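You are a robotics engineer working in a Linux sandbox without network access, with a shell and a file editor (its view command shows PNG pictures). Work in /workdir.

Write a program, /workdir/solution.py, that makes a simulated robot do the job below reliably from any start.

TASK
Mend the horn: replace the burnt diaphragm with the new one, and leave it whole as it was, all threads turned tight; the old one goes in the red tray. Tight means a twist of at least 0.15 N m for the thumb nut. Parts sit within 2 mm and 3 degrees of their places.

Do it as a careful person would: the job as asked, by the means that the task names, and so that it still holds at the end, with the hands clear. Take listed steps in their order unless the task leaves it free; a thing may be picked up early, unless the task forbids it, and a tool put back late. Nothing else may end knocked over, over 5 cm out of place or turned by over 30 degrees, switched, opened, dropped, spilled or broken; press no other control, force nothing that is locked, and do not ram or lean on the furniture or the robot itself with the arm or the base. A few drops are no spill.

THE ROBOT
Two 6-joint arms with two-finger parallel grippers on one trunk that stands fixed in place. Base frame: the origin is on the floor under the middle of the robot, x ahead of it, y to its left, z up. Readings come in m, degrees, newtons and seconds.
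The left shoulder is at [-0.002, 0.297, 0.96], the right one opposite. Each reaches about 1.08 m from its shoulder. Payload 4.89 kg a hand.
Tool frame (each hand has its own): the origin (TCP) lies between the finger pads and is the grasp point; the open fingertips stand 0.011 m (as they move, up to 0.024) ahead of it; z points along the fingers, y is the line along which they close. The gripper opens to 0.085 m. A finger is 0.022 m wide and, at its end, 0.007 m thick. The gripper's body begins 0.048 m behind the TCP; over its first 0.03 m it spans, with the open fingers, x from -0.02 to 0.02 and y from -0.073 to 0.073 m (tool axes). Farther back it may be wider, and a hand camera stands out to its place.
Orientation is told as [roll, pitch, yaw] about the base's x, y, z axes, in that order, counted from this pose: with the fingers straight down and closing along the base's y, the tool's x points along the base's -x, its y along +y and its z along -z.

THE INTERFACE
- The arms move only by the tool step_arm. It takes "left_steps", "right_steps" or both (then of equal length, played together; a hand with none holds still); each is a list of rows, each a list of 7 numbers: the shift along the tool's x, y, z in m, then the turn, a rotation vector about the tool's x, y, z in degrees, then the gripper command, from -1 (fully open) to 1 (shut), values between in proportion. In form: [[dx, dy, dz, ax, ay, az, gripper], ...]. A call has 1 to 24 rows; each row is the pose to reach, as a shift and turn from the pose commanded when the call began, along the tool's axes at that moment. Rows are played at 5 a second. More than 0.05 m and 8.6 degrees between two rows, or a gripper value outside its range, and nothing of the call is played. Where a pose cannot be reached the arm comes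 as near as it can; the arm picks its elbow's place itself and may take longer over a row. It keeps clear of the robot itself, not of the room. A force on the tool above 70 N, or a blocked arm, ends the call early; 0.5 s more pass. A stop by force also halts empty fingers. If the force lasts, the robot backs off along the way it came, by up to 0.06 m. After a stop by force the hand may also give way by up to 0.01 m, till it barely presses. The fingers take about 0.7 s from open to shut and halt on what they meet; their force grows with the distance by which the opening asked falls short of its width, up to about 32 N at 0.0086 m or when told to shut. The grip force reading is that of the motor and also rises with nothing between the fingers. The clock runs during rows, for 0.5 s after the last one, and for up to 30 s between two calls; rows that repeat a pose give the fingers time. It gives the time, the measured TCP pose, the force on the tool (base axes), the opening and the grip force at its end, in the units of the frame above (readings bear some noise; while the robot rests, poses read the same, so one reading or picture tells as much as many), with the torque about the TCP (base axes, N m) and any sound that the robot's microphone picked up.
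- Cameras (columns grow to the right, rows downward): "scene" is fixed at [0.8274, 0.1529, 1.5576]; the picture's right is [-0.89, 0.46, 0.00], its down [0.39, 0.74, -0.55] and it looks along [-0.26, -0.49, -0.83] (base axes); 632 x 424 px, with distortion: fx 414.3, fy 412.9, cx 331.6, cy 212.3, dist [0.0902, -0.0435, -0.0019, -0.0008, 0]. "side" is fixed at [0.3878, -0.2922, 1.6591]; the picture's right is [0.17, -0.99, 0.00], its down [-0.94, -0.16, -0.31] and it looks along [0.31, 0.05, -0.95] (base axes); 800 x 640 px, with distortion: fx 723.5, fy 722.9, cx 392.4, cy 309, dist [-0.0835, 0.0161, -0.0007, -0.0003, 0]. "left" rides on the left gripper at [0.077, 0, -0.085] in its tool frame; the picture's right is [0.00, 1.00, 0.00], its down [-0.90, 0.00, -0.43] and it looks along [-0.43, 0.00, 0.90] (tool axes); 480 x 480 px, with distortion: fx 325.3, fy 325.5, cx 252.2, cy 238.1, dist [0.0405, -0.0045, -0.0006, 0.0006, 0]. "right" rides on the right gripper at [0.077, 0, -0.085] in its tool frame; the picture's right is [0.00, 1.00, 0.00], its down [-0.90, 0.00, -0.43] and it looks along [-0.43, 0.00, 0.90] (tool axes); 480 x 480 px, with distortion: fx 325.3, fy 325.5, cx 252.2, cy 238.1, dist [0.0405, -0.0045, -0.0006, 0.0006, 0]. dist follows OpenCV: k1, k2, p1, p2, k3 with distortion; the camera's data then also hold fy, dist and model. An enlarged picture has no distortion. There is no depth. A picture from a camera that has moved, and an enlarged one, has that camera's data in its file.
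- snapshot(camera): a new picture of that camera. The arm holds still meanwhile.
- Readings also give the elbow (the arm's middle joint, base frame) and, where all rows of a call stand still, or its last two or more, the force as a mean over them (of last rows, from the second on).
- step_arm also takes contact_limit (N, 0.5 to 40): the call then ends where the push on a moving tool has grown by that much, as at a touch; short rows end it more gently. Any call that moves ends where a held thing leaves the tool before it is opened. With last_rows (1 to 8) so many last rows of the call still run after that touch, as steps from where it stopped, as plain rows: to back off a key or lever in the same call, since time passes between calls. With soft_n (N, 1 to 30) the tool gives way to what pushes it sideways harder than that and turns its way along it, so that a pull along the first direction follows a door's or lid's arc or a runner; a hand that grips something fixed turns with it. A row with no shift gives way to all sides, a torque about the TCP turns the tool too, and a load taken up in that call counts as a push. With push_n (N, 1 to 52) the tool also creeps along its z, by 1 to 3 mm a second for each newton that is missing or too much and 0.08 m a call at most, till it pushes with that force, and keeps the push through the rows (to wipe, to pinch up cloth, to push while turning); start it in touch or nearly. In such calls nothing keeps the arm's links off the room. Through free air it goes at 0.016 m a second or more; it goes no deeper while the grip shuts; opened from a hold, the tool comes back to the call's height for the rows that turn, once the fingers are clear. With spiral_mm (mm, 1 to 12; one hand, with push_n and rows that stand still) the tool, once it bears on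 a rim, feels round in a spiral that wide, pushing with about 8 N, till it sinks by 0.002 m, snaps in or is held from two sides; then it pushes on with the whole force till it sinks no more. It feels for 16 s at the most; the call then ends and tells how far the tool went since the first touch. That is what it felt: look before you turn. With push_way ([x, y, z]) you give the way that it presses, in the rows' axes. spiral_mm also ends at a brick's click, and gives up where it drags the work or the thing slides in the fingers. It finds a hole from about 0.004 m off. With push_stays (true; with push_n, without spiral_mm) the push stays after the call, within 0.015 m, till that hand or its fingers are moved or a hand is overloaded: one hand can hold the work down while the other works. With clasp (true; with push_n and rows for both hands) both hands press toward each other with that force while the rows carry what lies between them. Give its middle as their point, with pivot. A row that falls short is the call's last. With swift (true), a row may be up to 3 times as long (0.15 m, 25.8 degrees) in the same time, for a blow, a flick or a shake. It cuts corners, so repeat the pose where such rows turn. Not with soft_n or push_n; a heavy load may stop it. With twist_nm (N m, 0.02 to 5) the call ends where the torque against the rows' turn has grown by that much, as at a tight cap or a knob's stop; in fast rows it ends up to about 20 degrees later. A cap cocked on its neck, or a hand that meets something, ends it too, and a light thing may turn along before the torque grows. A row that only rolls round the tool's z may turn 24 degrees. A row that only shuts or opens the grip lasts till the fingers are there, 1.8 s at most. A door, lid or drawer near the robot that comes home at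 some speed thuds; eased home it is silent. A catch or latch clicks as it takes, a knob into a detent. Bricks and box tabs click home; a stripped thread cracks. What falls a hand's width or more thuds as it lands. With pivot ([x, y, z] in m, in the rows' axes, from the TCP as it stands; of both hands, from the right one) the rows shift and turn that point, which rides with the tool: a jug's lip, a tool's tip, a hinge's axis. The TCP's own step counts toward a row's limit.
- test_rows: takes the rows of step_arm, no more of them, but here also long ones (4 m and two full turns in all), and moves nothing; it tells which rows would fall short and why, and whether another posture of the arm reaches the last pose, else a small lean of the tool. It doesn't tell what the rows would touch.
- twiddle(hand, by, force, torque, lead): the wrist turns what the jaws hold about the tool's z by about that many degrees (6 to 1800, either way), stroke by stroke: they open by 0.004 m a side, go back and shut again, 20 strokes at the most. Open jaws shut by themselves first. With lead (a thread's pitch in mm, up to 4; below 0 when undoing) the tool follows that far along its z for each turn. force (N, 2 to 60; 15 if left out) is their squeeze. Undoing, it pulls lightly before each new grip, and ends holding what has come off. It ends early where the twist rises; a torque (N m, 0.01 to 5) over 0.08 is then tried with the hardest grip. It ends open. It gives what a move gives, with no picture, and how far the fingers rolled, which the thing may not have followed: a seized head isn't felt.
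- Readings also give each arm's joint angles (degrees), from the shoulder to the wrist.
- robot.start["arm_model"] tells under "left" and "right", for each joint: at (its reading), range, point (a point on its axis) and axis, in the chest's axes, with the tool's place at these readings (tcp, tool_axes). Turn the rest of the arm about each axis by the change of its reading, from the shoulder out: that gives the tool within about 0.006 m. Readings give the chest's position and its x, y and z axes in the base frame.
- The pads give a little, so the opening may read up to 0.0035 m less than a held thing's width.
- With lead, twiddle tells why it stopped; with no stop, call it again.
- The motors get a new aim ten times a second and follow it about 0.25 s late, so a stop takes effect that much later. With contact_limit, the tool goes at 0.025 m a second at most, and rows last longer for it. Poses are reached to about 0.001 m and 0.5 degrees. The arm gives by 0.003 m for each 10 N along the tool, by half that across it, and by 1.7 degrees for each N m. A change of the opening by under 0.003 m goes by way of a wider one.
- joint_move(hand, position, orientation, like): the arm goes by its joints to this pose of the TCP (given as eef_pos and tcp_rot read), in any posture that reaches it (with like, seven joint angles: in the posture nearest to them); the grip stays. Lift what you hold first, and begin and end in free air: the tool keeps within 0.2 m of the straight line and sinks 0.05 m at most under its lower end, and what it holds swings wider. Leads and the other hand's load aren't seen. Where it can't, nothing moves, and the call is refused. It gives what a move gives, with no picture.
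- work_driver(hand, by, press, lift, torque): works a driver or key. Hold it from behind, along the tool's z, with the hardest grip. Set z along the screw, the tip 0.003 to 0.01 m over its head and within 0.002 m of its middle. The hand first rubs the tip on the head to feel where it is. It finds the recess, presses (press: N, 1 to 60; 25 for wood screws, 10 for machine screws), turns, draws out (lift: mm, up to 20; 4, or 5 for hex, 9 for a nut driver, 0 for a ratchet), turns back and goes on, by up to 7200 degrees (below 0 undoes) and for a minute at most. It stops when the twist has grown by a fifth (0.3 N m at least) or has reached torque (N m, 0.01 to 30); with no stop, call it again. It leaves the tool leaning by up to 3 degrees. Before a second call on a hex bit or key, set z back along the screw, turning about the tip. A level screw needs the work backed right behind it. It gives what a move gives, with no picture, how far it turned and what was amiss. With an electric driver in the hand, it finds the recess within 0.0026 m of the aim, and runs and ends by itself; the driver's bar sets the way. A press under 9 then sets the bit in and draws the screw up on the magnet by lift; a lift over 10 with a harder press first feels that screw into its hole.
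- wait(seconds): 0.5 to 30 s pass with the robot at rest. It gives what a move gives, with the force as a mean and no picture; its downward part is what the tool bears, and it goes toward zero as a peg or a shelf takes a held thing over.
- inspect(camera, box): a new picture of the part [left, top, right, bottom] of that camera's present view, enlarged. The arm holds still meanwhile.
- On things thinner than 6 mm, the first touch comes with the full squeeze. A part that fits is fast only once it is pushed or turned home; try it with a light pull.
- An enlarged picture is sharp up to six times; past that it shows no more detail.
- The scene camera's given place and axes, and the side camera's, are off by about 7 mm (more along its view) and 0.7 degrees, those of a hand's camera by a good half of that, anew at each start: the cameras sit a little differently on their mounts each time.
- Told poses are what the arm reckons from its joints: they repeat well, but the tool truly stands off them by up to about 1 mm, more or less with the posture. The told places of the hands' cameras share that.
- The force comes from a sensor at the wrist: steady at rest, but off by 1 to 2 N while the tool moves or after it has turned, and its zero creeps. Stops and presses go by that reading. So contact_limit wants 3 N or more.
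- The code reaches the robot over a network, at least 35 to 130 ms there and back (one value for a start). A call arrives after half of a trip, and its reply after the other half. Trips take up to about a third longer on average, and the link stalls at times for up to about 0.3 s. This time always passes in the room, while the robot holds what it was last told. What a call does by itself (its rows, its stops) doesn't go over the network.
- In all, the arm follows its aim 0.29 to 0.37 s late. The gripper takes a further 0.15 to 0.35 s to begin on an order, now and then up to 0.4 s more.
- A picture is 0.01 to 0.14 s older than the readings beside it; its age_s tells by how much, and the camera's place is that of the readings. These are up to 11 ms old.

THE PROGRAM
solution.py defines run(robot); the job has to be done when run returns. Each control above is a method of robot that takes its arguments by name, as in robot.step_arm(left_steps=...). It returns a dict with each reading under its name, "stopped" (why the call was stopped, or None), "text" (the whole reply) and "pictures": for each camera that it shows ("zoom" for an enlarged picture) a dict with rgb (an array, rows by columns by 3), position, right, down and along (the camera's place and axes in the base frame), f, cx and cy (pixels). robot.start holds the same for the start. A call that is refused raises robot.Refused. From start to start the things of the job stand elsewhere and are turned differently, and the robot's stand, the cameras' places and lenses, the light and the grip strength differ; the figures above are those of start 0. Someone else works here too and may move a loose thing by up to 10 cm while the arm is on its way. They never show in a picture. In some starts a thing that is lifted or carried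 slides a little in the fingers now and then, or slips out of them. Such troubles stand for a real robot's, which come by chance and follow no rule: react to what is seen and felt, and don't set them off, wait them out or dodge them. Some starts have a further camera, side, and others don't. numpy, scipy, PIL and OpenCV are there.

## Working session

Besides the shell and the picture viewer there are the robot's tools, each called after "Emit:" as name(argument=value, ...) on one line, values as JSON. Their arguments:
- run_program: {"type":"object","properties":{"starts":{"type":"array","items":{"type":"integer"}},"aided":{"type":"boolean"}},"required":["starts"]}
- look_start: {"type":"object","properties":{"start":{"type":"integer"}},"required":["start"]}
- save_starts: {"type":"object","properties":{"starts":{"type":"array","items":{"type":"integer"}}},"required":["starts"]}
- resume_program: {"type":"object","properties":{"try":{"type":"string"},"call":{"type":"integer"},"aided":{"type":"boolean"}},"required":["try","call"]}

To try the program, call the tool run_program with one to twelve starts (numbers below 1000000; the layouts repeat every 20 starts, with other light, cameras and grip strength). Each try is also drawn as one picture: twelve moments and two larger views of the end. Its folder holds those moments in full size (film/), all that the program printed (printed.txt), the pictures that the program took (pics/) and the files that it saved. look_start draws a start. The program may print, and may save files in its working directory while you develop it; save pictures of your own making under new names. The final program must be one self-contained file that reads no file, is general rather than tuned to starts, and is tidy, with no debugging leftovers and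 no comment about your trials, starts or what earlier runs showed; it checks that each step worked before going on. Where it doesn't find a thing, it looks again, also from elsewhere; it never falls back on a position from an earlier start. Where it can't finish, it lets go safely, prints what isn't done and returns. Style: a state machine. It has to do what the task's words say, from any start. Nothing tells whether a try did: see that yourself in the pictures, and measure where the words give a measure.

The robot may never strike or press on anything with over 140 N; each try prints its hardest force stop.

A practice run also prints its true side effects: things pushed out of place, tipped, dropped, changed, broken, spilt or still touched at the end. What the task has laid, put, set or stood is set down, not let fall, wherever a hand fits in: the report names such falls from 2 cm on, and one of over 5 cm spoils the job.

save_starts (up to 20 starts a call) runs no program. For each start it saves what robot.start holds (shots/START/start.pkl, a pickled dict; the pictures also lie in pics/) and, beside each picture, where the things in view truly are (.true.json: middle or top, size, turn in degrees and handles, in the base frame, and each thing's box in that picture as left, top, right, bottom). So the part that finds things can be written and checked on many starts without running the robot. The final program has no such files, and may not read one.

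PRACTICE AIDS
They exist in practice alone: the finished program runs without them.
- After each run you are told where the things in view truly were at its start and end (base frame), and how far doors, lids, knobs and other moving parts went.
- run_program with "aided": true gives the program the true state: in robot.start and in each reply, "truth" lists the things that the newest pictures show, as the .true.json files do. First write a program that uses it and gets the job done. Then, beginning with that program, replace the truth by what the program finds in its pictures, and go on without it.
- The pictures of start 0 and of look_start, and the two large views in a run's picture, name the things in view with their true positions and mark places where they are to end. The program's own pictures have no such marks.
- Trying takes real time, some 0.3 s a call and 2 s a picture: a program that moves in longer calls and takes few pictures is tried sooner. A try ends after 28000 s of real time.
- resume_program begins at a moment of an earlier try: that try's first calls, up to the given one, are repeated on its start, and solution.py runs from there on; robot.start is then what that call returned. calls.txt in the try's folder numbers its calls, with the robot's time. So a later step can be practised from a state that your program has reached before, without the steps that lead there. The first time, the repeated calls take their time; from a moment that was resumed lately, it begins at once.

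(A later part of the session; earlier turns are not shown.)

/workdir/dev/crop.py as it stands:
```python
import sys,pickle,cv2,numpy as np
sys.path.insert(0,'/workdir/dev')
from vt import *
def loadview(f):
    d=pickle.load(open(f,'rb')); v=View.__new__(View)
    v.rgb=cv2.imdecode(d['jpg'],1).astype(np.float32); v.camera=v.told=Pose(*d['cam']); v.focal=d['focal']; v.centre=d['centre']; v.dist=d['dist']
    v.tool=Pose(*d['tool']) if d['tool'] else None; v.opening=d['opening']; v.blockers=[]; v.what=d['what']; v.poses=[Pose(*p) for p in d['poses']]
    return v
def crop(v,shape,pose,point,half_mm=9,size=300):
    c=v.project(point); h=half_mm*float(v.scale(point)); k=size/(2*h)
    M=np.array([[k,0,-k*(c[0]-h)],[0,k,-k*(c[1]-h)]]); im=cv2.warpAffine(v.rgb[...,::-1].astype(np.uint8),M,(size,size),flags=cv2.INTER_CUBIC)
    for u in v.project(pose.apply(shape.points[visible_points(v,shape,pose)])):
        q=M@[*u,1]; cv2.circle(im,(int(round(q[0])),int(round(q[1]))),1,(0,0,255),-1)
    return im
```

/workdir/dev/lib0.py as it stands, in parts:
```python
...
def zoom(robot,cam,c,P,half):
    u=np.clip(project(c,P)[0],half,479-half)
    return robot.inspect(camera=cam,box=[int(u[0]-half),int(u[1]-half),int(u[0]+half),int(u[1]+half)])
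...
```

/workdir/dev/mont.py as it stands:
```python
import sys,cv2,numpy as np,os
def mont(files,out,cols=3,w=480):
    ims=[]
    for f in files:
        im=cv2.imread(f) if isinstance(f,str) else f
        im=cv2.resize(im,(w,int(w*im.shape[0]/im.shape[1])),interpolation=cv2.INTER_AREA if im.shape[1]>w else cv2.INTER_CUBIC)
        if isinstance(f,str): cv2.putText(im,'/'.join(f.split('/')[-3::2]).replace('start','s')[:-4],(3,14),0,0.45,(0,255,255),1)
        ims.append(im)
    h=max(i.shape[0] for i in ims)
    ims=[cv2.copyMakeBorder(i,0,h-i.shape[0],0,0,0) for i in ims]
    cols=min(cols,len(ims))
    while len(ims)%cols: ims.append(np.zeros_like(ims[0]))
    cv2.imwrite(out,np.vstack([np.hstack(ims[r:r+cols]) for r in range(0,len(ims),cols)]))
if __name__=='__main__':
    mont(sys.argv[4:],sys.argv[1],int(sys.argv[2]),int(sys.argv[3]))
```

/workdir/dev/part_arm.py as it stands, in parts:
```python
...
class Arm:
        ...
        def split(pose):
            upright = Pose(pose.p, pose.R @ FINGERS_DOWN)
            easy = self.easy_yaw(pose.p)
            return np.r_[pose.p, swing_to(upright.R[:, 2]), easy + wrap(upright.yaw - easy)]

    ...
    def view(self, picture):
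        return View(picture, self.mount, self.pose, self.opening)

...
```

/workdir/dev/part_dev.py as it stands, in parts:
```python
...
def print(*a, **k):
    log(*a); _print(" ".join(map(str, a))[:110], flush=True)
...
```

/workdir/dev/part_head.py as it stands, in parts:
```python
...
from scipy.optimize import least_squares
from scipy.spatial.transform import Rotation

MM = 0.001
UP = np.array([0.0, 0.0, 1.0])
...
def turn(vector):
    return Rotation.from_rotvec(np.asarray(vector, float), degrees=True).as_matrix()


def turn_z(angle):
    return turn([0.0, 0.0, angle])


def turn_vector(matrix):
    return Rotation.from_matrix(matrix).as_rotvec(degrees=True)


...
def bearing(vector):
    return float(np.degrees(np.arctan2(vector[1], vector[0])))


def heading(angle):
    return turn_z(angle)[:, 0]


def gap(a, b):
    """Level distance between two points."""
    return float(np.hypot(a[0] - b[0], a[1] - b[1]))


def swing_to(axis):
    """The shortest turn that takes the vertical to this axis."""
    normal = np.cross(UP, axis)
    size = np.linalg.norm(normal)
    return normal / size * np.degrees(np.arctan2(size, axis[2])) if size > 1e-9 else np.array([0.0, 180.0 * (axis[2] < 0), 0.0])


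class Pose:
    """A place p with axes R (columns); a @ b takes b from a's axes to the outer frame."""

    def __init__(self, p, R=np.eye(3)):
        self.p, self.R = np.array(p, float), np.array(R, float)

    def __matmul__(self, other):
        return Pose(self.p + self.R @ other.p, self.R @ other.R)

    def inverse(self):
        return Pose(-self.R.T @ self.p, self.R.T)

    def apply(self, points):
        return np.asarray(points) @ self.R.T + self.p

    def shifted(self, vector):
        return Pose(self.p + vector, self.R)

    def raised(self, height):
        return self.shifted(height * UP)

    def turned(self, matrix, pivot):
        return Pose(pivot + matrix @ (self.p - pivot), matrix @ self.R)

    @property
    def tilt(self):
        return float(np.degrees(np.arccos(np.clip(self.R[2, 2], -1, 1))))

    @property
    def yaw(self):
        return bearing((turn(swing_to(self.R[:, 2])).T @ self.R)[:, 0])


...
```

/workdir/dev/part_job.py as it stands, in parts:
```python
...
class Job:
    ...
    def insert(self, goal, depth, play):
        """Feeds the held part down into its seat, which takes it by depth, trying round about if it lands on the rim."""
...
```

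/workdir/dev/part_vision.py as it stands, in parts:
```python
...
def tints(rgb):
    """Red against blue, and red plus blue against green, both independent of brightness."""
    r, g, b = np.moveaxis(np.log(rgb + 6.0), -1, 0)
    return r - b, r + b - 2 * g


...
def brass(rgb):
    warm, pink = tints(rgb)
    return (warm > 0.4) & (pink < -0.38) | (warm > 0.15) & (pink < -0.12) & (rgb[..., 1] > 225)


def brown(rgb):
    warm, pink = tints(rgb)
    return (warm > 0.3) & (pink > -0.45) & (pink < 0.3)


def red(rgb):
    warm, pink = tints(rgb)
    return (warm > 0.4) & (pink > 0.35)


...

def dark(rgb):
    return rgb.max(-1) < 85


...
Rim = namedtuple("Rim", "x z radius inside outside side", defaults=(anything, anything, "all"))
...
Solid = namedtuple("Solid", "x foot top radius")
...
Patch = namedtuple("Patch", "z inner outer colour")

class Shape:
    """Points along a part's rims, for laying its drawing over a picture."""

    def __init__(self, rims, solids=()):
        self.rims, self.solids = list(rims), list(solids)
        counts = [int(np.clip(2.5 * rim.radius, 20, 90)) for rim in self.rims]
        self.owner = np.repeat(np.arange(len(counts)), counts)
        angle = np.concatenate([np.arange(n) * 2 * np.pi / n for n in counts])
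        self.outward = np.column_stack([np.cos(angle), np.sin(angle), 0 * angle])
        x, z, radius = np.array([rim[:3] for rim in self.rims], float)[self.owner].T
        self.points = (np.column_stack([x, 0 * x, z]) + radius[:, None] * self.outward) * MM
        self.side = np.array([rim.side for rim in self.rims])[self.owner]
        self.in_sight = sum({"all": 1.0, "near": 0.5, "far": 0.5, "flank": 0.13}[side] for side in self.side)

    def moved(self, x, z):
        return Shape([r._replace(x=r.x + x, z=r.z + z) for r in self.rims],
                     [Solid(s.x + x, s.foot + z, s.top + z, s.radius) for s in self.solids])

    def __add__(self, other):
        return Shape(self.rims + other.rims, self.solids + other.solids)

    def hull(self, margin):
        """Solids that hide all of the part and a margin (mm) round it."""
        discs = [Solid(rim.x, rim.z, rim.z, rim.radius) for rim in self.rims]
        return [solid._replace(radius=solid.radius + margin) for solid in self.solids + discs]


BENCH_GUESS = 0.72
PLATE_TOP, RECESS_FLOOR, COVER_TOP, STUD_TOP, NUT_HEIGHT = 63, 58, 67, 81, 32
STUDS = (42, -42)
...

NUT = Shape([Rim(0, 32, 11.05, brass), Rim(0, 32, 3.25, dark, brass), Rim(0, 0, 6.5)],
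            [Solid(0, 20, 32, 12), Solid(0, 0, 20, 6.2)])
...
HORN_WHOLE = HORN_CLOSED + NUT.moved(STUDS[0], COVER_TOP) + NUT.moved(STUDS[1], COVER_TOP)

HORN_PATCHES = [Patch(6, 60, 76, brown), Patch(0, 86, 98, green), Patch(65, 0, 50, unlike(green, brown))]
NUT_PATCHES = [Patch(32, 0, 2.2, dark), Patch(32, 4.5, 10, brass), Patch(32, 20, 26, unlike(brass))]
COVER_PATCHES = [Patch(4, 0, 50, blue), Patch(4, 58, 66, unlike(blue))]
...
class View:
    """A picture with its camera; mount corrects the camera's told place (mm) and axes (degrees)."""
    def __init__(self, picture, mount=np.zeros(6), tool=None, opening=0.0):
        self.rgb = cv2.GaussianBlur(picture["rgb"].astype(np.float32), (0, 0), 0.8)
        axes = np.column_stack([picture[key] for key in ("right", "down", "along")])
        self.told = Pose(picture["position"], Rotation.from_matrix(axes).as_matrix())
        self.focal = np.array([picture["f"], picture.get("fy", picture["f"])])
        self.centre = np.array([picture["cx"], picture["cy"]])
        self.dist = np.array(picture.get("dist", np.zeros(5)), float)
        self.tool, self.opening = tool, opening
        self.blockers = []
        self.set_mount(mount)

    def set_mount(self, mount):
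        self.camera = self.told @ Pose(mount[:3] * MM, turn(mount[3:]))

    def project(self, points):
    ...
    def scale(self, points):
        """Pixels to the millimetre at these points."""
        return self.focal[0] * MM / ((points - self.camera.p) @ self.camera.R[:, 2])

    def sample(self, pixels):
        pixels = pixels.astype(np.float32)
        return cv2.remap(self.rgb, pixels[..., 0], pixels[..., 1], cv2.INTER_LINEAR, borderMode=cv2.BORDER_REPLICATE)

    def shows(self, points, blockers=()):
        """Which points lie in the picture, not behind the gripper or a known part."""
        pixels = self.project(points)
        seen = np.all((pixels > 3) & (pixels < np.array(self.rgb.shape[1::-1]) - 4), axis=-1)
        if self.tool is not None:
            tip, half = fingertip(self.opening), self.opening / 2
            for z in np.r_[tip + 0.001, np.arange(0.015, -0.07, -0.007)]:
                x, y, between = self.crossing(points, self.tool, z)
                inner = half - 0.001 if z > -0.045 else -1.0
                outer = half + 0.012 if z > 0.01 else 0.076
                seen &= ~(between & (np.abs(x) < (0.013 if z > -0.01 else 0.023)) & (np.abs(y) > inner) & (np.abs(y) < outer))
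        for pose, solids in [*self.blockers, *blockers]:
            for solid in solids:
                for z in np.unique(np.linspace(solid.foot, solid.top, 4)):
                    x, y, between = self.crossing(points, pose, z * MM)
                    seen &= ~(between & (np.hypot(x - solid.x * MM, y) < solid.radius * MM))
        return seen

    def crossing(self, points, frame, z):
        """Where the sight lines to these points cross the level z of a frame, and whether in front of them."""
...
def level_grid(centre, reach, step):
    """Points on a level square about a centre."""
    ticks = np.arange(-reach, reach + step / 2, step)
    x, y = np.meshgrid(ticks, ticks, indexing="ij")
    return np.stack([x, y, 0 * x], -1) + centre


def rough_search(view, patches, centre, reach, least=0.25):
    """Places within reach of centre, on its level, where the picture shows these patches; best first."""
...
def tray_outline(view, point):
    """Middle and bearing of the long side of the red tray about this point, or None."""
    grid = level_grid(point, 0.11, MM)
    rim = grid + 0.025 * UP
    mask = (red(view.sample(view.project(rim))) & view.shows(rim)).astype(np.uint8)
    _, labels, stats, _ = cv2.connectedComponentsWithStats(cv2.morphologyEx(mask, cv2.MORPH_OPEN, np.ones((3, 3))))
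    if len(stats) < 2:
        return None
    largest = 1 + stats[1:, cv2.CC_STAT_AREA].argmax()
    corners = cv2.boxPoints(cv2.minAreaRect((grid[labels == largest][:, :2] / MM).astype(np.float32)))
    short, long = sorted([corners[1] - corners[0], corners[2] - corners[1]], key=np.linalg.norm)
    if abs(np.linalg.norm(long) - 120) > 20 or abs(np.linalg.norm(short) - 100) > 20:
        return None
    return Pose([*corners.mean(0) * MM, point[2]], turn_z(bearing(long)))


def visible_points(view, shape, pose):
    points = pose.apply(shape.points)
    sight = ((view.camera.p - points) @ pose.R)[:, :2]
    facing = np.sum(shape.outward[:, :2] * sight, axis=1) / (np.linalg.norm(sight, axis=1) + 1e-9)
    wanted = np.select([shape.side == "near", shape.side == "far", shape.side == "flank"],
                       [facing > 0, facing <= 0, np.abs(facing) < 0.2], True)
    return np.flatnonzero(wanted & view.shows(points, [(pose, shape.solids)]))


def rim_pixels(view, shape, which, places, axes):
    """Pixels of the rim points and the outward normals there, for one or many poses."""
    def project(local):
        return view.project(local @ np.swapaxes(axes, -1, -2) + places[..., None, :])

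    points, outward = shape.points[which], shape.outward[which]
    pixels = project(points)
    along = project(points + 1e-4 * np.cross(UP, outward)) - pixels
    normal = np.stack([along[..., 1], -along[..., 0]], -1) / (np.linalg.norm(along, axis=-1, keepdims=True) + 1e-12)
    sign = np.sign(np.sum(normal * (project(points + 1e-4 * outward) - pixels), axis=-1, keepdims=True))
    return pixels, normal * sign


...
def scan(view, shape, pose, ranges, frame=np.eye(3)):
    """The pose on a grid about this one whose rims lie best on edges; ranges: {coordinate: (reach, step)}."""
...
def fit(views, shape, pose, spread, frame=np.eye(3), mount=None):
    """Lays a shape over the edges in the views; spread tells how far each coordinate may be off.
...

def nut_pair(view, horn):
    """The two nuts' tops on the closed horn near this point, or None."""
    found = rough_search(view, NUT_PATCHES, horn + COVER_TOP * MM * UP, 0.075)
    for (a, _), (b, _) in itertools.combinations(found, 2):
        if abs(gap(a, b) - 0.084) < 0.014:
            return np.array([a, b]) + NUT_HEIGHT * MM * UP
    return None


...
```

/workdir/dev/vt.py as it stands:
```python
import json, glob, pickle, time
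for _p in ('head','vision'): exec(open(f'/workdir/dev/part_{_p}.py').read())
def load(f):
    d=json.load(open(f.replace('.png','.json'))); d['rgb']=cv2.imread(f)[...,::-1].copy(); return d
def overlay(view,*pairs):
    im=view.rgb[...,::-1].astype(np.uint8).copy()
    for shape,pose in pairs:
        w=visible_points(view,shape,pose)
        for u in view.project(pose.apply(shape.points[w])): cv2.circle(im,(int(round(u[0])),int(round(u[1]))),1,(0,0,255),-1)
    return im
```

View /workdir/pics/m.png

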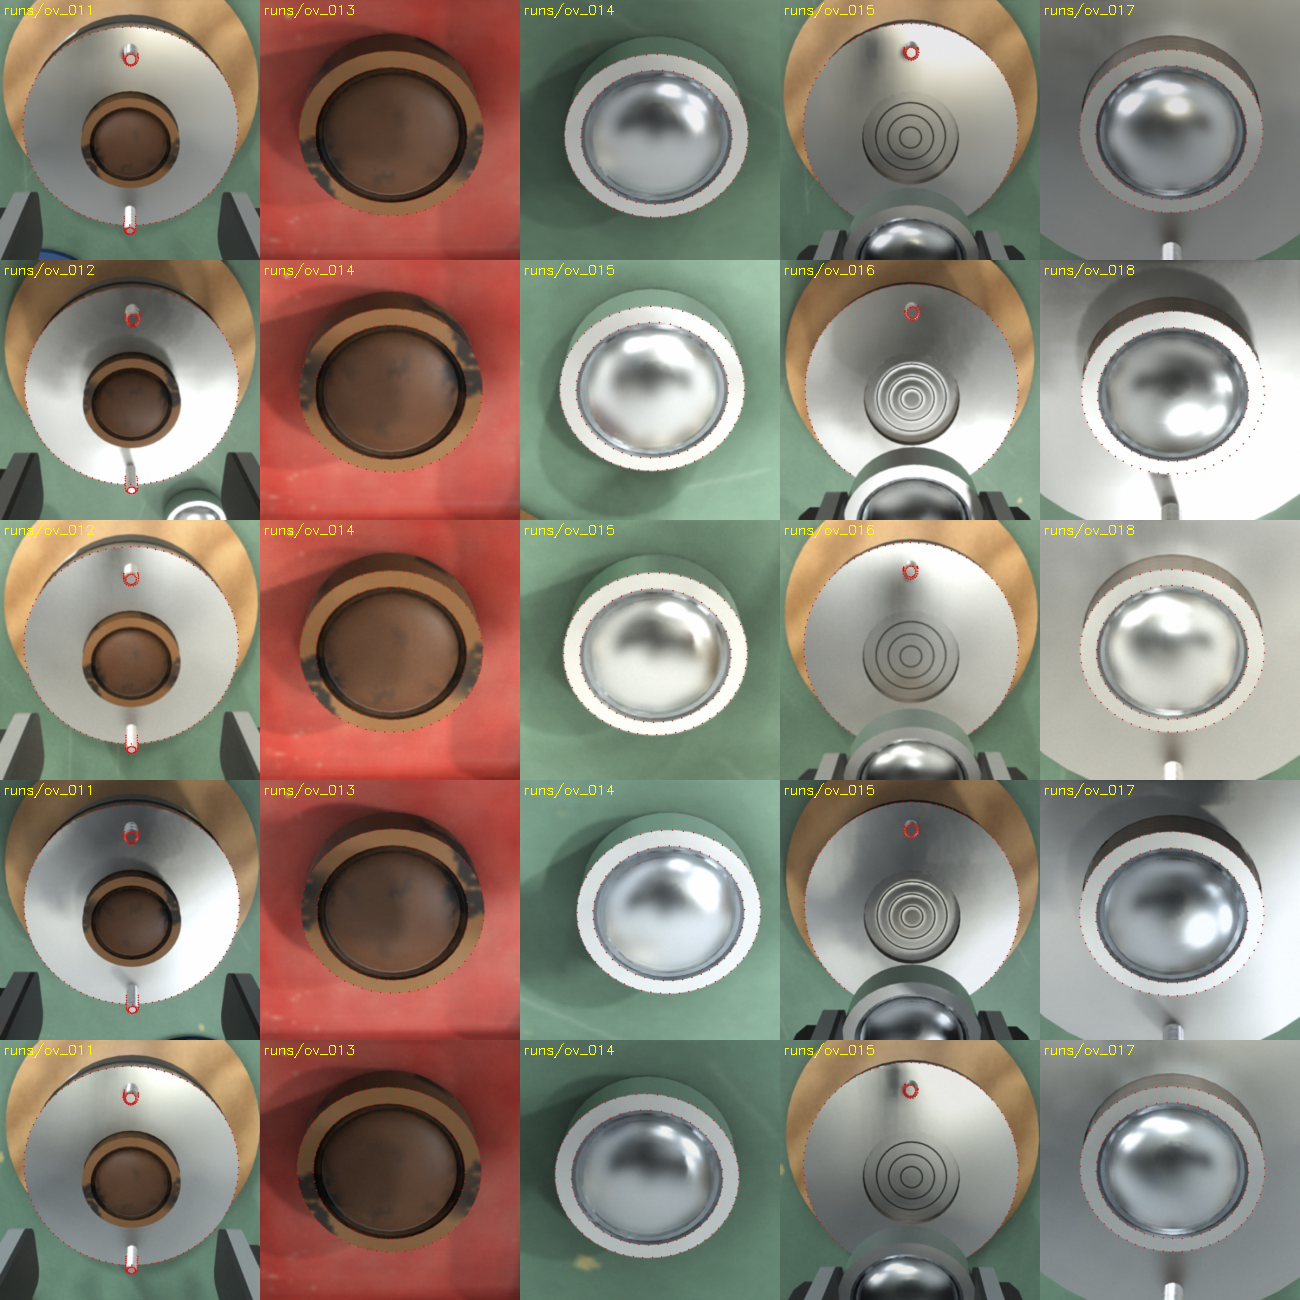

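```bash
cd /workdir; mkdir -p dev/old1; cp dev/part_*.py dev/old1/; python3 - <<'E'
import re
p='/workdir/dev/part_head.py'; s=open(p).read()
s=s.replace("from scipy.spatial.transform import Rotation","from scipy.spatial import cKDTree\nfrom scipy.spatial.transform import Rotation")
s=s.replace('''class Pose:
''','''def axes_along(axis):
    """Axes with z along this one and y level."""
    return turn(swing_to(axis)) @ turn_z(bearing(axis))


def directions(spacing, widest=180.0):
    """Directions about this many degrees apart, from straight up to the widest tilt."""
    return np.array([np.sin(np.radians(tilt)) * heading(angle) + np.cos(np.radians(tilt)) * UP
                     for tilt in np.arange(0, widest + 1e-6, spacing)
                     for angle in np.linspace(0, 360, max(1, round(360 / spacing * np.sin(np.radians(tilt)))), endpoint=False)])


class Pose:
''')
s=s.replace('''    def turned(self, matrix, pivot):''','''    def backed(self, distance):
        return self.shifted(-distance * self.R[:, 2])

    def turned(self, matrix, pivot):''')
s=s.replace('''    @property
    def tilt(self):''','''    def angle_to(self, other):
        return float(np.linalg.norm(turn_vector(other.R @ self.R.T)))

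    @property
    def tilt(self):''')
open(p,'w').write(s)

p='/workdir/dev/part_vision.py'; s=open(p).read()
s=s.replace('''def brown(rgb):''','''def polished_brass(rgb):
    return brass(rgb) | (rgb[..., 1] > 215)


def brown(rgb):''')
s=s.replace('''def red(rgb):''','''def burnt(rgb):
    warm, pink = tints(rgb)
    return (warm > 0.0) & (pink > -0.08) & (pink < 0.3) & (rgb.max(-1) < 160)


def red(rgb):''')
s=s.replace('''def dark(rgb):
    return rgb.max(-1) < 85
''','''def dark(rgb):
    return rgb[..., 1] < 95
''')
s=s.replace('''        self.side = np.array([rim.side for rim in self.rims])[self.owner]
''','''        self.side = np.array([rim.side for rim in self.rims])[self.owner]
        self.along = np.where((self.side == "flank")[:, None], UP, np.cross(UP, self.outward))
        self.length = np.where(self.side == "flank", 1.0, 2 * np.pi * radius / np.array(counts)[self.owner])
        self.middle = (self.points.min(0) + self.points.max(0)) / 2
        self.radius = np.linalg.norm(self.points - self.middle, axis=1).max()
''')
s=s.replace('''    def hull(self, margin):''','''    def seen_from(self, eye):
        """Which points show as edges to an eye at this place in the part's axes."""
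        sight = (eye - self.points)[:, :2]
        facing = np.sum(self.outward[:, :2] * sight, axis=1) / (np.linalg.norm(sight, axis=1) + 1e-9)
        wanted = np.select([self.side == "near", self.side == "far", self.side == "flank"],
                           [facing > 0, facing <= 0, np.abs(facing) < 0.2], True)
        return wanted & ~hidden(self.solids, eye, self.points)

    def hull(self, margin):''')
s=s.replace('''class Shape:
''','''def hidden(solids, eye, points):
    """Which points lie behind one of the solids, all in the solids' axes."""
    ray = points - eye
    end = 1 - 0.0007 / np.linalg.norm(ray, axis=-1)
    drop = np.where(np.abs(ray[..., 2]) < 1e-9, 1e-9, ray[..., 2])
    behind = np.zeros(end.shape, bool)
    for solid in solids:
        foot, top = ((z * MM - eye[2]) / drop for z in (solid.foot, solid.top))
        enter, leave = np.maximum(np.minimum(foot, top), 0), np.minimum(np.maximum(foot, top), end)
        start, level = eye[:2] - [solid.x * MM, 0], ray[..., :2]
        nearest = np.clip(-(level @ start) / (np.sum(level ** 2, axis=-1) + 1e-12), enter, leave)
        behind |= (enter <= leave) & (np.linalg.norm(start + nearest[..., None] * level, axis=-1) < solid.radius * MM)
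    return behind


def skin(solids):
    """Points a few millimetres apart on the tops and walls of the solids."""
    rings = [(solid.x, z, radius) for solid in solids
             for z, radius in [(solid.top, r) for r in np.arange(solid.radius, 0, -3)]
             + [(z, solid.radius) for z in np.arange(solid.foot, solid.top, 3)]]
    angles = [np.linspace(0, 2 * np.pi, int(2 * radius) + 1, endpoint=False) for _, _, radius in rings]
    return np.concatenate([np.column_stack([x + radius * np.cos(a), radius * np.sin(a), z + 0 * a])
                           for (x, z, radius), a in zip(rings, angles)]) * MM


class Shape:
''')
s=s.replace('''BENCH_GUESS = 0.72''','''def all_round(solids, faces=()):
    """The shape of a part made of these solids, with these rims on its faces, to be seen from any side."""
    ends = [Rim(s.x, z, s.radius) for s in solids for z in (s.foot, s.top)]
    flanks = [Rim(s.x, z, s.radius, side="flank") for s in solids for z in np.arange(s.foot + 1, s.top, 2)]
    return Shape(ends + flanks + list(faces), [s._replace(radius=s.radius - 0.3) for s in solids])


BENCH_GUESS = 0.72''')
s=s.replace("NUT = Shape([Rim(0, 32, 11.05, brass), Rim(0, 32, 3.25, dark, brass),","NUT = Shape([Rim(0, 32, 11.05, polished_brass), Rim(0, 32, 3.25, dark, polished_brass),")
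s=s.replace('''HORN_PATCHES =''','''HORN_SOLIDS = [Solid(0, 0, 6, 78), Solid(0, 0, PLATE_TOP, 52), *(Solid(x, PLATE_TOP, STUD_TOP, 3) for x in STUDS)]
NUT_ALL_ROUND = all_round([Solid(0, 20, 32, 11.8), Solid(0, 0, 20, 6.5)], [Rim(0, z, 3.25) for z in (0, 32)])
COVER_ALL_ROUND = all_round([Solid(0, 0, 3.8, 52), Solid(0, 3.8, 20.4, 28)])
DIAPHRAGM_ALL_ROUND = all_round([Solid(0, 0, 14, 23)], [Rim(0, 14, 19)])
TRAY_SIZE, TRAY_FLOOR = np.array([0.12, 0.1, 0.025]), 0.004

HORN_PATCHES =''')
s=s.replace("Patch(32, 4.5, 10, brass)","Patch(32, 4.5, 10, polished_brass)")
s=s.replace('''            for solid in solids:
                for z in np.unique(np.linspace(solid.foot, solid.top, 4)):
                    x, y, between = self.crossing(points, pose, z * MM)
                    seen &= ~(between & (np.hypot(x - solid.x * MM, y) < solid.radius * MM))
        return seen
''','''            inverse = pose.inverse()
            seen &= ~hidden(solids, inverse.apply(self.camera.p), inverse.apply(points))
        return seen
''')
s=s.replace("def shows(self, points, blockers=()):","def shows(self, points):").replace("for pose, solids in [*self.blockers, *blockers]:","for pose, solids in self.blockers:")
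a=s.index("def visible_points"); b=s.index("def rim_pixels")
s=s[:a]+'''def visible_points(view, shape, pose):
    return np.flatnonzero(shape.seen_from(pose.inverse().apply(view.camera.p)) & view.shows(pose.apply(shape.points)))


'''+s[b:]
s=s.replace("along = project(points + 1e-4 * np.cross(UP, outward)) - pixels","along = project(points + 1e-4 * shape.along[which]) - pixels")
open(p,'w').write(s)
E
cat > dev/t5.py <<'E'
# regression: re-fit saved views with the present vision code, compare shares and poses
import sys; sys.path.insert(0,'/workdir/dev')
from crop import *
rows=[]
for f in sorted(glob.glob('/workdir/runs/01[45]_start*/view_*.pkl')):
    v=loadview(f); w=v.what.split()
    if not v.poses: continue
    if 'nut' in w and w[0] in ('measure','nut','hold'):
        pose=v.poses[0]; old=float(w[-1]) if w[0]=='measure' else float(v.what.split(')')[1].split()[0]) if w[0]=='nut' else float(v.what.split(')')[2].split()[0])
        g=pose.shifted([0.002,-0.003,0]); p=scan(v,NUT,g,{0:(7,.5),1:(7,.5)}); p,sh=fit([v],NUT,p,[2,2,0.2,0,0,0])
        d=np.linalg.norm(p.p-pose.p)/MM
        rows.append((sh,old,d))
        if sh<0.85 or old<0.85 or d>0.3: print(f[14:],w[0],'old %.2f new %.2f moved %.2f'%(old,sh,d))
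print(len(rows),np.median(rows,0))
E
python3 dev/t5.py
```

```text
014_start2/view_022.pkl measure old 0.04 new 0.05 moved 2.89
014_start2/view_023.pkl measure old 0.33 new 0.28 moved 0.29
014_start2/view_024.pkl measure old 0.30 new 0.39 moved 0.09
014_start2/view_025.pkl measure old 0.24 new 0.31 moved 1.14
014_start2/view_026.pkl measure old 0.18 new 0.21 moved 3.80
014_start2/view_027.pkl measure old 0.07 new 0.04 moved 1.56
014_start2/view_028.pkl measure old 0.28 new 0.26 moved 4.84
014_start2/view_029.pkl measure old 0.30 new 0.40 moved 3.26
014_start2/view_030.pkl measure old 0.20 new 0.26 moved 0.37
014_start2/view_031.pkl measure old 0.20 new 0.27 moved 9.38
014_start2/view_032.pkl measure old 0.02 new 0.09 moved 7.17
014_start2/view_033.pkl measure old 0.24 new 0.26 moved 1.27
014_start2/view_034.pkl measure old 0.39 new 0.50 moved 0.05
014_start2/view_035.pkl measure old 0.26 new 0.32 moved 6.47
014_start2/view_036.pkl measure old 0.16 new 0.27 moved 3.40
014_start4/view_028.pkl measure old 0.00 new 0.04 moved 12.70
014_start4/view_029.pkl measure old 0.38 new 0.44 moved 0.03
014_start4/view_030.pkl measure old 0.27 new 0.42 moved 8.87
014_start4/view_031.pkl measure old 0.05 new 0.04 moved 1.19
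014_start4/view_032.pkl measure old 0.25 new 0.36 moved 8.90
014_start4/view_033.pkl measure old 0.20 new 0.29 moved 2.75
014_start4/view_034.pkl measure old 0.24 new 0.17 moved 7.68
014_start4/view_035.pkl measure old 0.21 new 0.25 moved 2.77
014_start4/view_036.pkl measure old 0.07 new 0.21 moved 5.38
014_start9/view_024.pkl hold old 0.71 new 0.76 moved 0.14
015_start10/view_003.pkl hold old 0.83 new 0.83 moved 0.05
015_start11/view_029.pkl measure old 0.00 new 0.04 moved 6.54
015_start11/view_030.pkl measure old 0.15 new 0.26 moved 1.04
015_start11/view_031.pkl measure old 0.24 new 0.28 moved 2.80
015_start11/view_032.pkl measure old 0.00 new 0.00 moved 3.64
015_start11/view_033.pkl measure old 0.15 new 0.15 moved 13.12
015_start11/view_034.pkl measure old 0.24 new 0.25 moved 0.08
015_start11/view_035.pkl measure old 0.40 new 0.38 moved 0.01
015_start11/view_036.pkl measure old 0.00 new 0.00 moved 2.06
015_start11/view_037.pkl measure old 0.21 new 0.28 moved 7.00
015_start11/view_038.pkl measure old 0.20 new 0.30 moved 2.69
015_start11/view_039.pkl measure old 0.00 new 0.02 moved 4.56
015_start11/view_040.pkl measure old 0.18 new 0.19 moved 9.71
015_start11/view_041.pkl measure old 0.33 new 0.27 moved 0.57
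015_start11/view_042.pkl measure old 0.36 new 0.36 moved 0.02
015_start11/view_043.pkl measure old 0.00 new 0.00 moved 4.47
015_start11/view_044.pkl measure old 0.28 new 0.30 moved 5.00
015_start11/view_045.pkl measure old 0.22 new 0.28 moved 2.45
015_start6/view_003.pkl measure old 0.08 new 0.08 moved 6.60
015_start6/view_004.pkl measure old 0.07 new 0.12 moved 5.21
015_start8/view_003.pkl measure old 0.11 new 0.35 moved 12.36
015_start8/view_004.pkl measure old 0.06 new 0.06 moved 3.83
015_start8/view_005.pkl measure old 0.46 new 0.37 moved 0.17
015_start8/view_006.pkl measure old 0.38 new 0.49 moved 0.12
015_start8/view_007.pkl measure old 0.44 new 0.46 moved 9.07
015_start8/view_008.pkl measure old 0.12 new 0.44 moved 12.04
015_start8/view_009.pkl measure old 0.11 new 0.09 moved 8.76
015_start8/view_010.pkl measure old 0.37 new 0.41 moved 0.06
015_start8/view_011.pkl measure old 0.43 new 0.43 moved 0.56
015_start8/view_012.pkl measure old 0.49 new 0.45 moved 8.83
220 [0.98214286 0.98       0.02828813]
```

```bash
cd /workdir; python3 dev/mont.py pics/m.png 4 300 runs/015_start8/ov_00{5,6,7}.jpg runs/014_start2/ov_034.jpg runs/014_start4/ov_029.jpg runs/015_start11/ov_035.jpg runs/014_start9/ov_024.jpg runs/015_start10/ov_003.jpg
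```

```text
(no output)
```

View /workdir/pics/m.png

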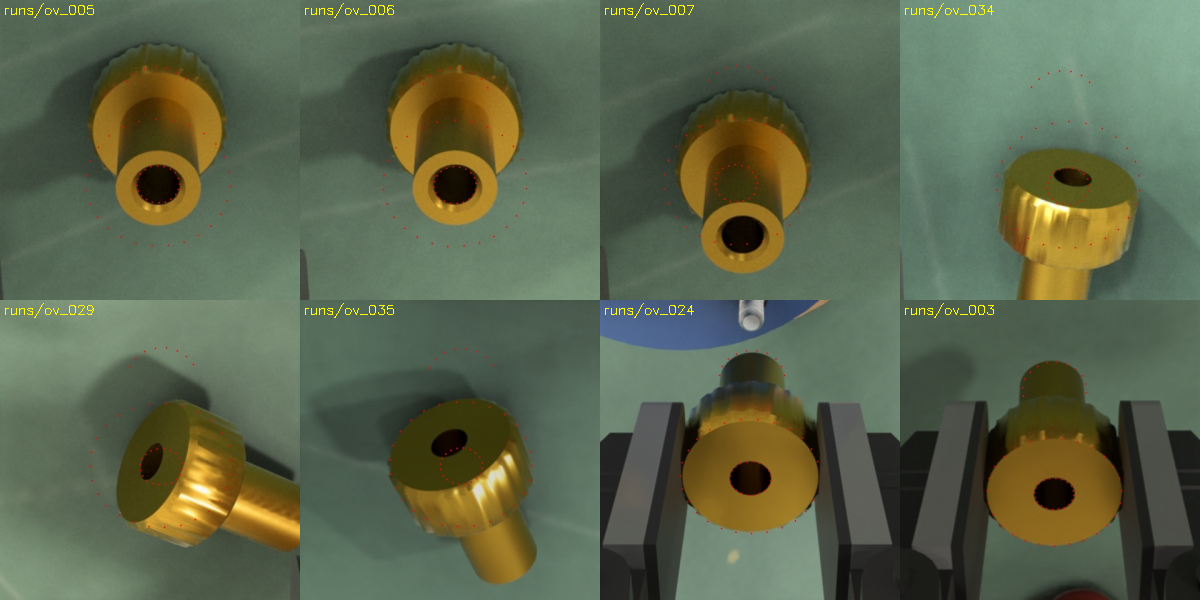

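```bash
cd /workdir; python3 - <<'E'
p='/workdir/dev/part_vision.py'; s=open(p).read()
a=s.index("def nut_pair")
s=s[:a]+'''class Imprint:
    """What a view shows on the level through a point: which way its edges run, and where it has a colour."""

    def __init__(self, view, colour, centre, reach, step):
        self.view, self.level, self.step = view, Pose(centre), step
        self.slant = (centre - view.camera.p)[:2] / (view.camera.p[2] - centre[2])
        self.half = int(np.ceil(reach / step))
        points = level_grid(centre, self.half * step, step / 2)
        rgb = view.sample(view.project(points))
        slope_x, slope_y = np.gradient(np.sqrt(rgb + 6.0), axis=(0, 1))
        edge = np.sum((slope_x + 1j * slope_y) ** 2, axis=-1)
        edge /= np.abs(edge) + 0.15
        known = view.shows(points) & view.shows(points + 0.1 * (points - view.camera.p), view.lookalikes)
        layers = np.dstack([edge.real, edge.imag, 2.0 * colour(rgb) - 1]) * known[..., None]
        self.layers = np.ascontiguousarray(cv2.GaussianBlur(layers.astype(np.float32), (0, 0), 1.5)[::2, ::2])

    def cells(self, points):
        return np.stack(self.view.crossing(points, self.level, 0.0)[:2], -1) / self.step

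    def match(self, shape, pose, half):
        """How well the shape matches at each level shift from this pose; half is its reach in cells."""
        which = shape.seen_from(pose.inverse().apply(self.view.camera.p))
        cells = self.cells(pose.apply(shape.points[which]))
        run = (self.cells(pose.apply(shape.points[which] + MM * shape.along[which])) - cells) @ [1, 1j]
        edge = -run ** 2 / (np.abs(run) + 1e-9) * shape.length[which] / (2 * np.pi * shape.radius / self.step)
        kernel = np.zeros((2 * half + 1, 2 * half + 1, 3), np.float32)
        np.add.at(kernel, tuple(np.clip(np.rint(cells).astype(int) + half, 0, 2 * half).T), np.column_stack([edge.real, edge.imag, 0 * edge.real]))
        cover = np.zeros((4 * (2 * half + 1),) * 2, np.float32)
        for outline in shape.outlines:
            corners = np.rint(4 * (self.cells(pose.apply(outline))[:, ::-1] + half) + 1.5).astype(np.int32)
            cv2.fillConvexPoly(cover, cv2.convexHull(corners), 1.0)
        kernel[..., 2] = cv2.resize(cover, kernel.shape[:2], interpolation=cv2.INTER_AREA) / (2 * (shape.radius / self.step) ** 2)
        return cv2.matchTemplate(self.layers, kernel, cv2.TM_CCORR)


def best_pose(views, shape, colour, centre, reach, rise, step, axes):
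    """The best match of a shape with its middle within reach and rise of the centre, along one of these axes."""
    half, span = int(1.2 * shape.radius / step) + 1, int(reach / step)
    heights = np.arange(-rise, rise + step, 2 * step)
    imprints = [Imprint(view, colour, centre, reach + rise + (half + 2) * step, step) for view in views]
    corners = [[np.rint(np.clip(imprint.slant, -1, 1) * height / step).astype(int) + imprint.half - half - span for imprint in imprints]
               for height in heights]
    best, best_score = None, -np.inf
    for axis in axes:
        pose = Pose(centre, axes_along(axis)) @ Pose(-shape.middle)
        maps = [imprint.match(shape, pose, half) for imprint in imprints]
        for height, starts in zip(heights, corners):
            total = sum(m[i:i + 2 * span + 1, j:j + 2 * span + 1] for m, (i, j) in zip(maps, starts))
            _, score, _, (j, i) = cv2.minMaxLoc(total)
            if score > best_score:
                best, best_score = pose.shifted([(i - span) * step, (j - span) * step, height]), score
    return best, best_score / len(views)


def any_pose(views, shape, colour, centre, reach, rise):
    """The pose of a part that may lie any way up, from views of it from several sides, and how well it matches."""
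    step = shape.radius / 16
    pose, _ = best_pose(views, shape, colour, centre, reach, rise, step, directions(15))
    found = []
    for side in (1, -1):
        axes = directions(4, 16) @ (side * pose.R).T
        rough, _ = best_pose(views, shape, colour, pose.apply(shape.middle), 2.5 * step, 5 * step, step / 2, axes)
        axes = directions(2, 4) @ rough.R.T
        found.append(best_pose(views, shape, colour, rough.apply(shape.middle), step, 1.5 * step, 0.0005, axes))
    return max(found, key=lambda result: result[1])


def nut_tops(view, horn):
    """Where the view shows tops of nuts at the height that they have on the closed horn near this point."""
    return [point + NUT_HEIGHT * MM * UP for point, _ in rough_search(view, NUT_PATCHES, horn + COVER_TOP * MM * UP, 0.075)]


def nut_pair(view, horn):
    """The two nuts' tops on the closed horn near this point, or None."""
    pairs = itertools.combinations(nut_tops(view, horn), 2)
    return next((np.array([a, b]) for a, b in pairs if abs(gap(a, b) - 0.084) < 0.014), None)


def calibrate(views, horn):
    """The hand camera's mount and the whole horn's pose from views of it all round, and the quality of the fit."""
    tops = np.array([[x, 0, COVER_TOP + NUT_HEIGHT] for x in STUDS]) * MM
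    sightings = []
    for view in views:
        found = nut_tops(view, horn.p)
        for top in tops:
            point = next((point for point in found if gap(point, horn.apply(top)) < 0.022), None)
            if point is not None:
                sightings.append((view, top, view.project(point), view.scale(point)))
    if len(sightings) < 7:
        return np.zeros(6), horn, 0.0

    def settle(x):
        for view in views:
            view.set_mount(x[:6])
        return Pose(horn.p + x[6:9] * MM, turn_z(x[9]) @ horn.R)

    def misses(x):
        pose = settle(x)
        return np.concatenate([(view.project(pose.apply(top)) - pixel) / scale for view, top, pixel, scale in sightings]
                              + [0.4 * x[:6] / [4, 4, 8, 0.5, 0.5, 0.5]])

    x = least_squares(misses, np.zeros(10), loss="soft_l1").x
    mount = x[:6].copy()
    pose, share = fit(views, HORN_WHOLE, settle(x), [5, 5, 5, 0, 0, 3], mount=mount)
    return mount, pose, share
'''
s=s.replace('''        self.radius = np.linalg.norm(self.points - self.middle, axis=1).max()
''','''        self.radius = np.linalg.norm(self.points - self.middle, axis=1).max()
        self.outlines = [np.array([[s.x, 0, z] + s.radius * heading(a) for z in (s.foot, s.top) for a in range(0, 360, 15)]) * MM
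                         for s in self.solids]
''')
s=s.replace("        self.blockers = []\n","        self.blockers, self.lookalikes = [], []\n")
s=s.replace('''    def shows(self, points):
        """Which points lie in the picture, not behind the gripper or a known part."""
        pixels = self.project(points)
''','''    def behind(self, things, points):
        """Which points lie behind one of these things, each a pose with its solids."""
        masks = [hidden(solids, pose.inverse().apply(self.camera.p), pose.inverse().apply(points)) for pose, solids in things]
        return np.any([np.zeros(points.shape[:-1], bool), *masks], axis=0)

    def shows(self, points):
        """Which points lie in the picture, not behind the gripper, a known part, or on a sight line to a lookalike."""
        pixels = self.project(points)
''')
s=s.replace('''        for pose, solids in self.blockers:
            inverse = pose.inverse()
            seen &= ~hidden(solids, inverse.apply(self.camera.p), inverse.apply(points))
        return seen
''','''        return seen & ~self.behind(self.blockers, points) & ~self.behind(self.lookalikes, 2 * points - self.camera.p)
''')
s=s.replace("        known = view.shows(points) & view.shows(points + 0.1 * (points - view.camera.p), view.lookalikes)\n","").replace("* known[..., None]","* view.shows(points)[..., None]")
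s=s.replace("if abs(np.linalg.norm(long) - 120) > 20 or abs(np.linalg.norm(short) - 100) > 20:","if np.abs(np.linalg.norm([long, short], axis=1) * MM - TRAY_SIZE[:2]).max() > 0.02:").replace("rim = grid + 0.025 * UP","rim = grid + TRAY_SIZE[2] * UP")
open(p,'w').write(s)
p='/workdir/dev/crop.py'; s=open(p).read(); s=s.replace("v.blockers=[];","v.blockers=[]; v.lookalikes=[];"); open(p,'w').write(s)
E
cat > dev/t6.py <<'E'
# calibration regression on saved zooms
import sys,re; sys.path.insert(0,'/workdir/dev')
from crop import *
for d in sorted(glob.glob('/workdir/runs/01[45]_start*')):
    L=open(d+('/log.txt' if '015' in d else '/printed.txt')).read()
    l=[x for x in L.split('\n') if 'mount' in x][0]
    m=re.search(r'\(([-\d.]+) ([-\d.]+) ([-\d.]+)\|.*y([-\d.]+)\)',l); x,y,z,yaw=map(float,m.groups())
    views=[View(load(f)) for f in sorted(glob.glob(d+'/pics/*zoom.png'))[:5]]
    mount,pose,share=calibrate(views,Pose([x*MM+0.004,y*MM-0.003,0.72],turn_z(yaw+2)))
    print(d[14:],l.strip()[6:100],'|',mount.round(2),(pose.p/MM).round(1),round(share,2))
E
python3 dev/t6.py
```

```text
014_start1 [ 2.01  0.43 -5.6   0.03  0.22 -0.13] (819.2 -279.0 718.0|-0.0 0.0 y-108.9) 0.86 #1 | [ 2.11  0.44 -5.6   0.03  0.19 -0.08] [ 819.2 -279.   718.1] 0.88
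014_start14 [ 6.08  5.11  1.49  0.2  -0.01  0.14] (760.3 -154.9 720.0|0.0 0.0 y-138.8) 0.92 #1 | [ 6.07  5.1   1.5   0.2  -0.    0.13] [ 760.3 -154.9  720. ] 0.92
014_start2 [-3.74  3.25 -3.77  0.45 -0.29 -0.17] (626.1 324.5 719.9|0.0 0.0 y-92.8) 0.83 #1 | [-3.57  3.23 -3.74  0.45 -0.34 -0.11] [626.1 324.5 719.9] 0.84
014_start3 [ 4.66  4.81 -2.13  0.2   0.5  -0.32] (719.2 -128.7 719.4|0.0 0.0 y-76.4) 0.89 #1 | [ 4.54  4.78 -2.11  0.2   0.54 -0.37] [ 719.1 -128.7  719.4] 0.94
014_start4 [ 4.85 -4.79 -6.58  0.3  -0.12  1.02] (518.5 393.8 719.2|0.0 -0.0 y-9.1) 0.84 #1 | [ 4.77 -4.75 -6.57  0.31 -0.11  1.  ] [518.4 393.7 719.3] 0.92
014_start9 [ 1.41  2.89 -0.53  0.04  0.25 -0.1 ] (850.9 170.9 720.5|-0.0 -0.0 y175.7) 0.90 #1 | [ 1.37  2.84 -0.5   0.03  0.26 -0.12] [850.9 170.9 720.5] 0.93
015_start10 [ 1.17 -2.87 -2.88  0.3  -0.68  0.16] (593.3 -287.7 718.5|0.0 0.0 y-95.1) 0.84 #1 | [ 1.39 -2.87 -2.85  0.3  -0.74  0.23] [ 593.3 -287.6  718.5] 0.89
015_start11 [ 2.59 -2.96  7.04  0.17 -0.06  0.41] (774.3 -223.2 720.6|-0.0 -0.0 y148.1) 0.86 #1 | [ 2.53 -2.98  7.09  0.17 -0.04  0.38] [ 774.3 -223.2  720.6] 0.92
015_start12 [-0.14  1.03 -1.09 -0.03 -0.19  0.4 ] (771.9 -270.2 718.9|-0.0 -0.0 y108.6) 0.83 #1 | [-0.26  1.01 -1.09 -0.03 -0.16  0.38] [ 771.9 -270.1  718.9] 0.87
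015_start13 [0. 0. 0. 0. 0. 0.] (767.3 -310.3 720.0|0.0 0.0 y-77.8) 0.00 #1 | [ 1.92  1.83 -0.63 -0.24  0.39 -0.9 ] [ 772.6 -307.7  719.2] 0.84
015_start15 [ 0.07  3.52  1.28  0.3  -0.06  0.44] (564.3 -288.0 719.9|-0.0 0.0 y-116.1) 0.86 #1 | [-0.03  3.56  1.25  0.31 -0.03  0.39] [ 564.3 -288.   719.9] 0.9
015_start16 [ 3.01 -0.11 -1.61  0.32 -0.1  -0.34] (736.9 -217.3 719.8|-0.0 -0.0 y40.2) 0.89 #1 | [ 2.98 -0.1  -1.61  0.32 -0.09 -0.36] [ 736.9 -217.3  719.8] 0.89
015_start5 [-0.32  2.62 -4.19 -0.22  0.19 -0.11] (635.1 -187.8 719.2|-0.0 -0.0 y-77.3) 0.87 #1 | [-0.27  2.6  -4.18 -0.22  0.18 -0.09] [ 635.1 -187.8  719.2] 0.93
015_start6 [ 2.58  3.33 -1.43  0.87  0.16  0.29] (664.0 -296.9 720.5|-0.0 -0.0 y-92.6) 0.88 #1 | [ 2.6   3.39 -1.47  0.88  0.15  0.3 ] [ 664.  -296.9  720.5] 0.92
015_start7 [-2.37  2.55  6.4  -0.35 -0.02  0.28] (662.8 -259.8 719.7|-0.0 -0.0 y-88.5) 0.85 #1 | [-2.46  2.63  6.36 -0.33  0.    0.25] [ 662.8 -259.8  719.7] 0.9
015_start8 [-1.52  0.96  4.    0.04  0.02 -0.35] (680.6 -313.9 718.8|-0.0 0.0 y-75.6) 0.85 #1 | [-1.54  1.    3.99  0.04  0.02 -0.36] [ 680.6 -313.9  718.8] 0.92
```

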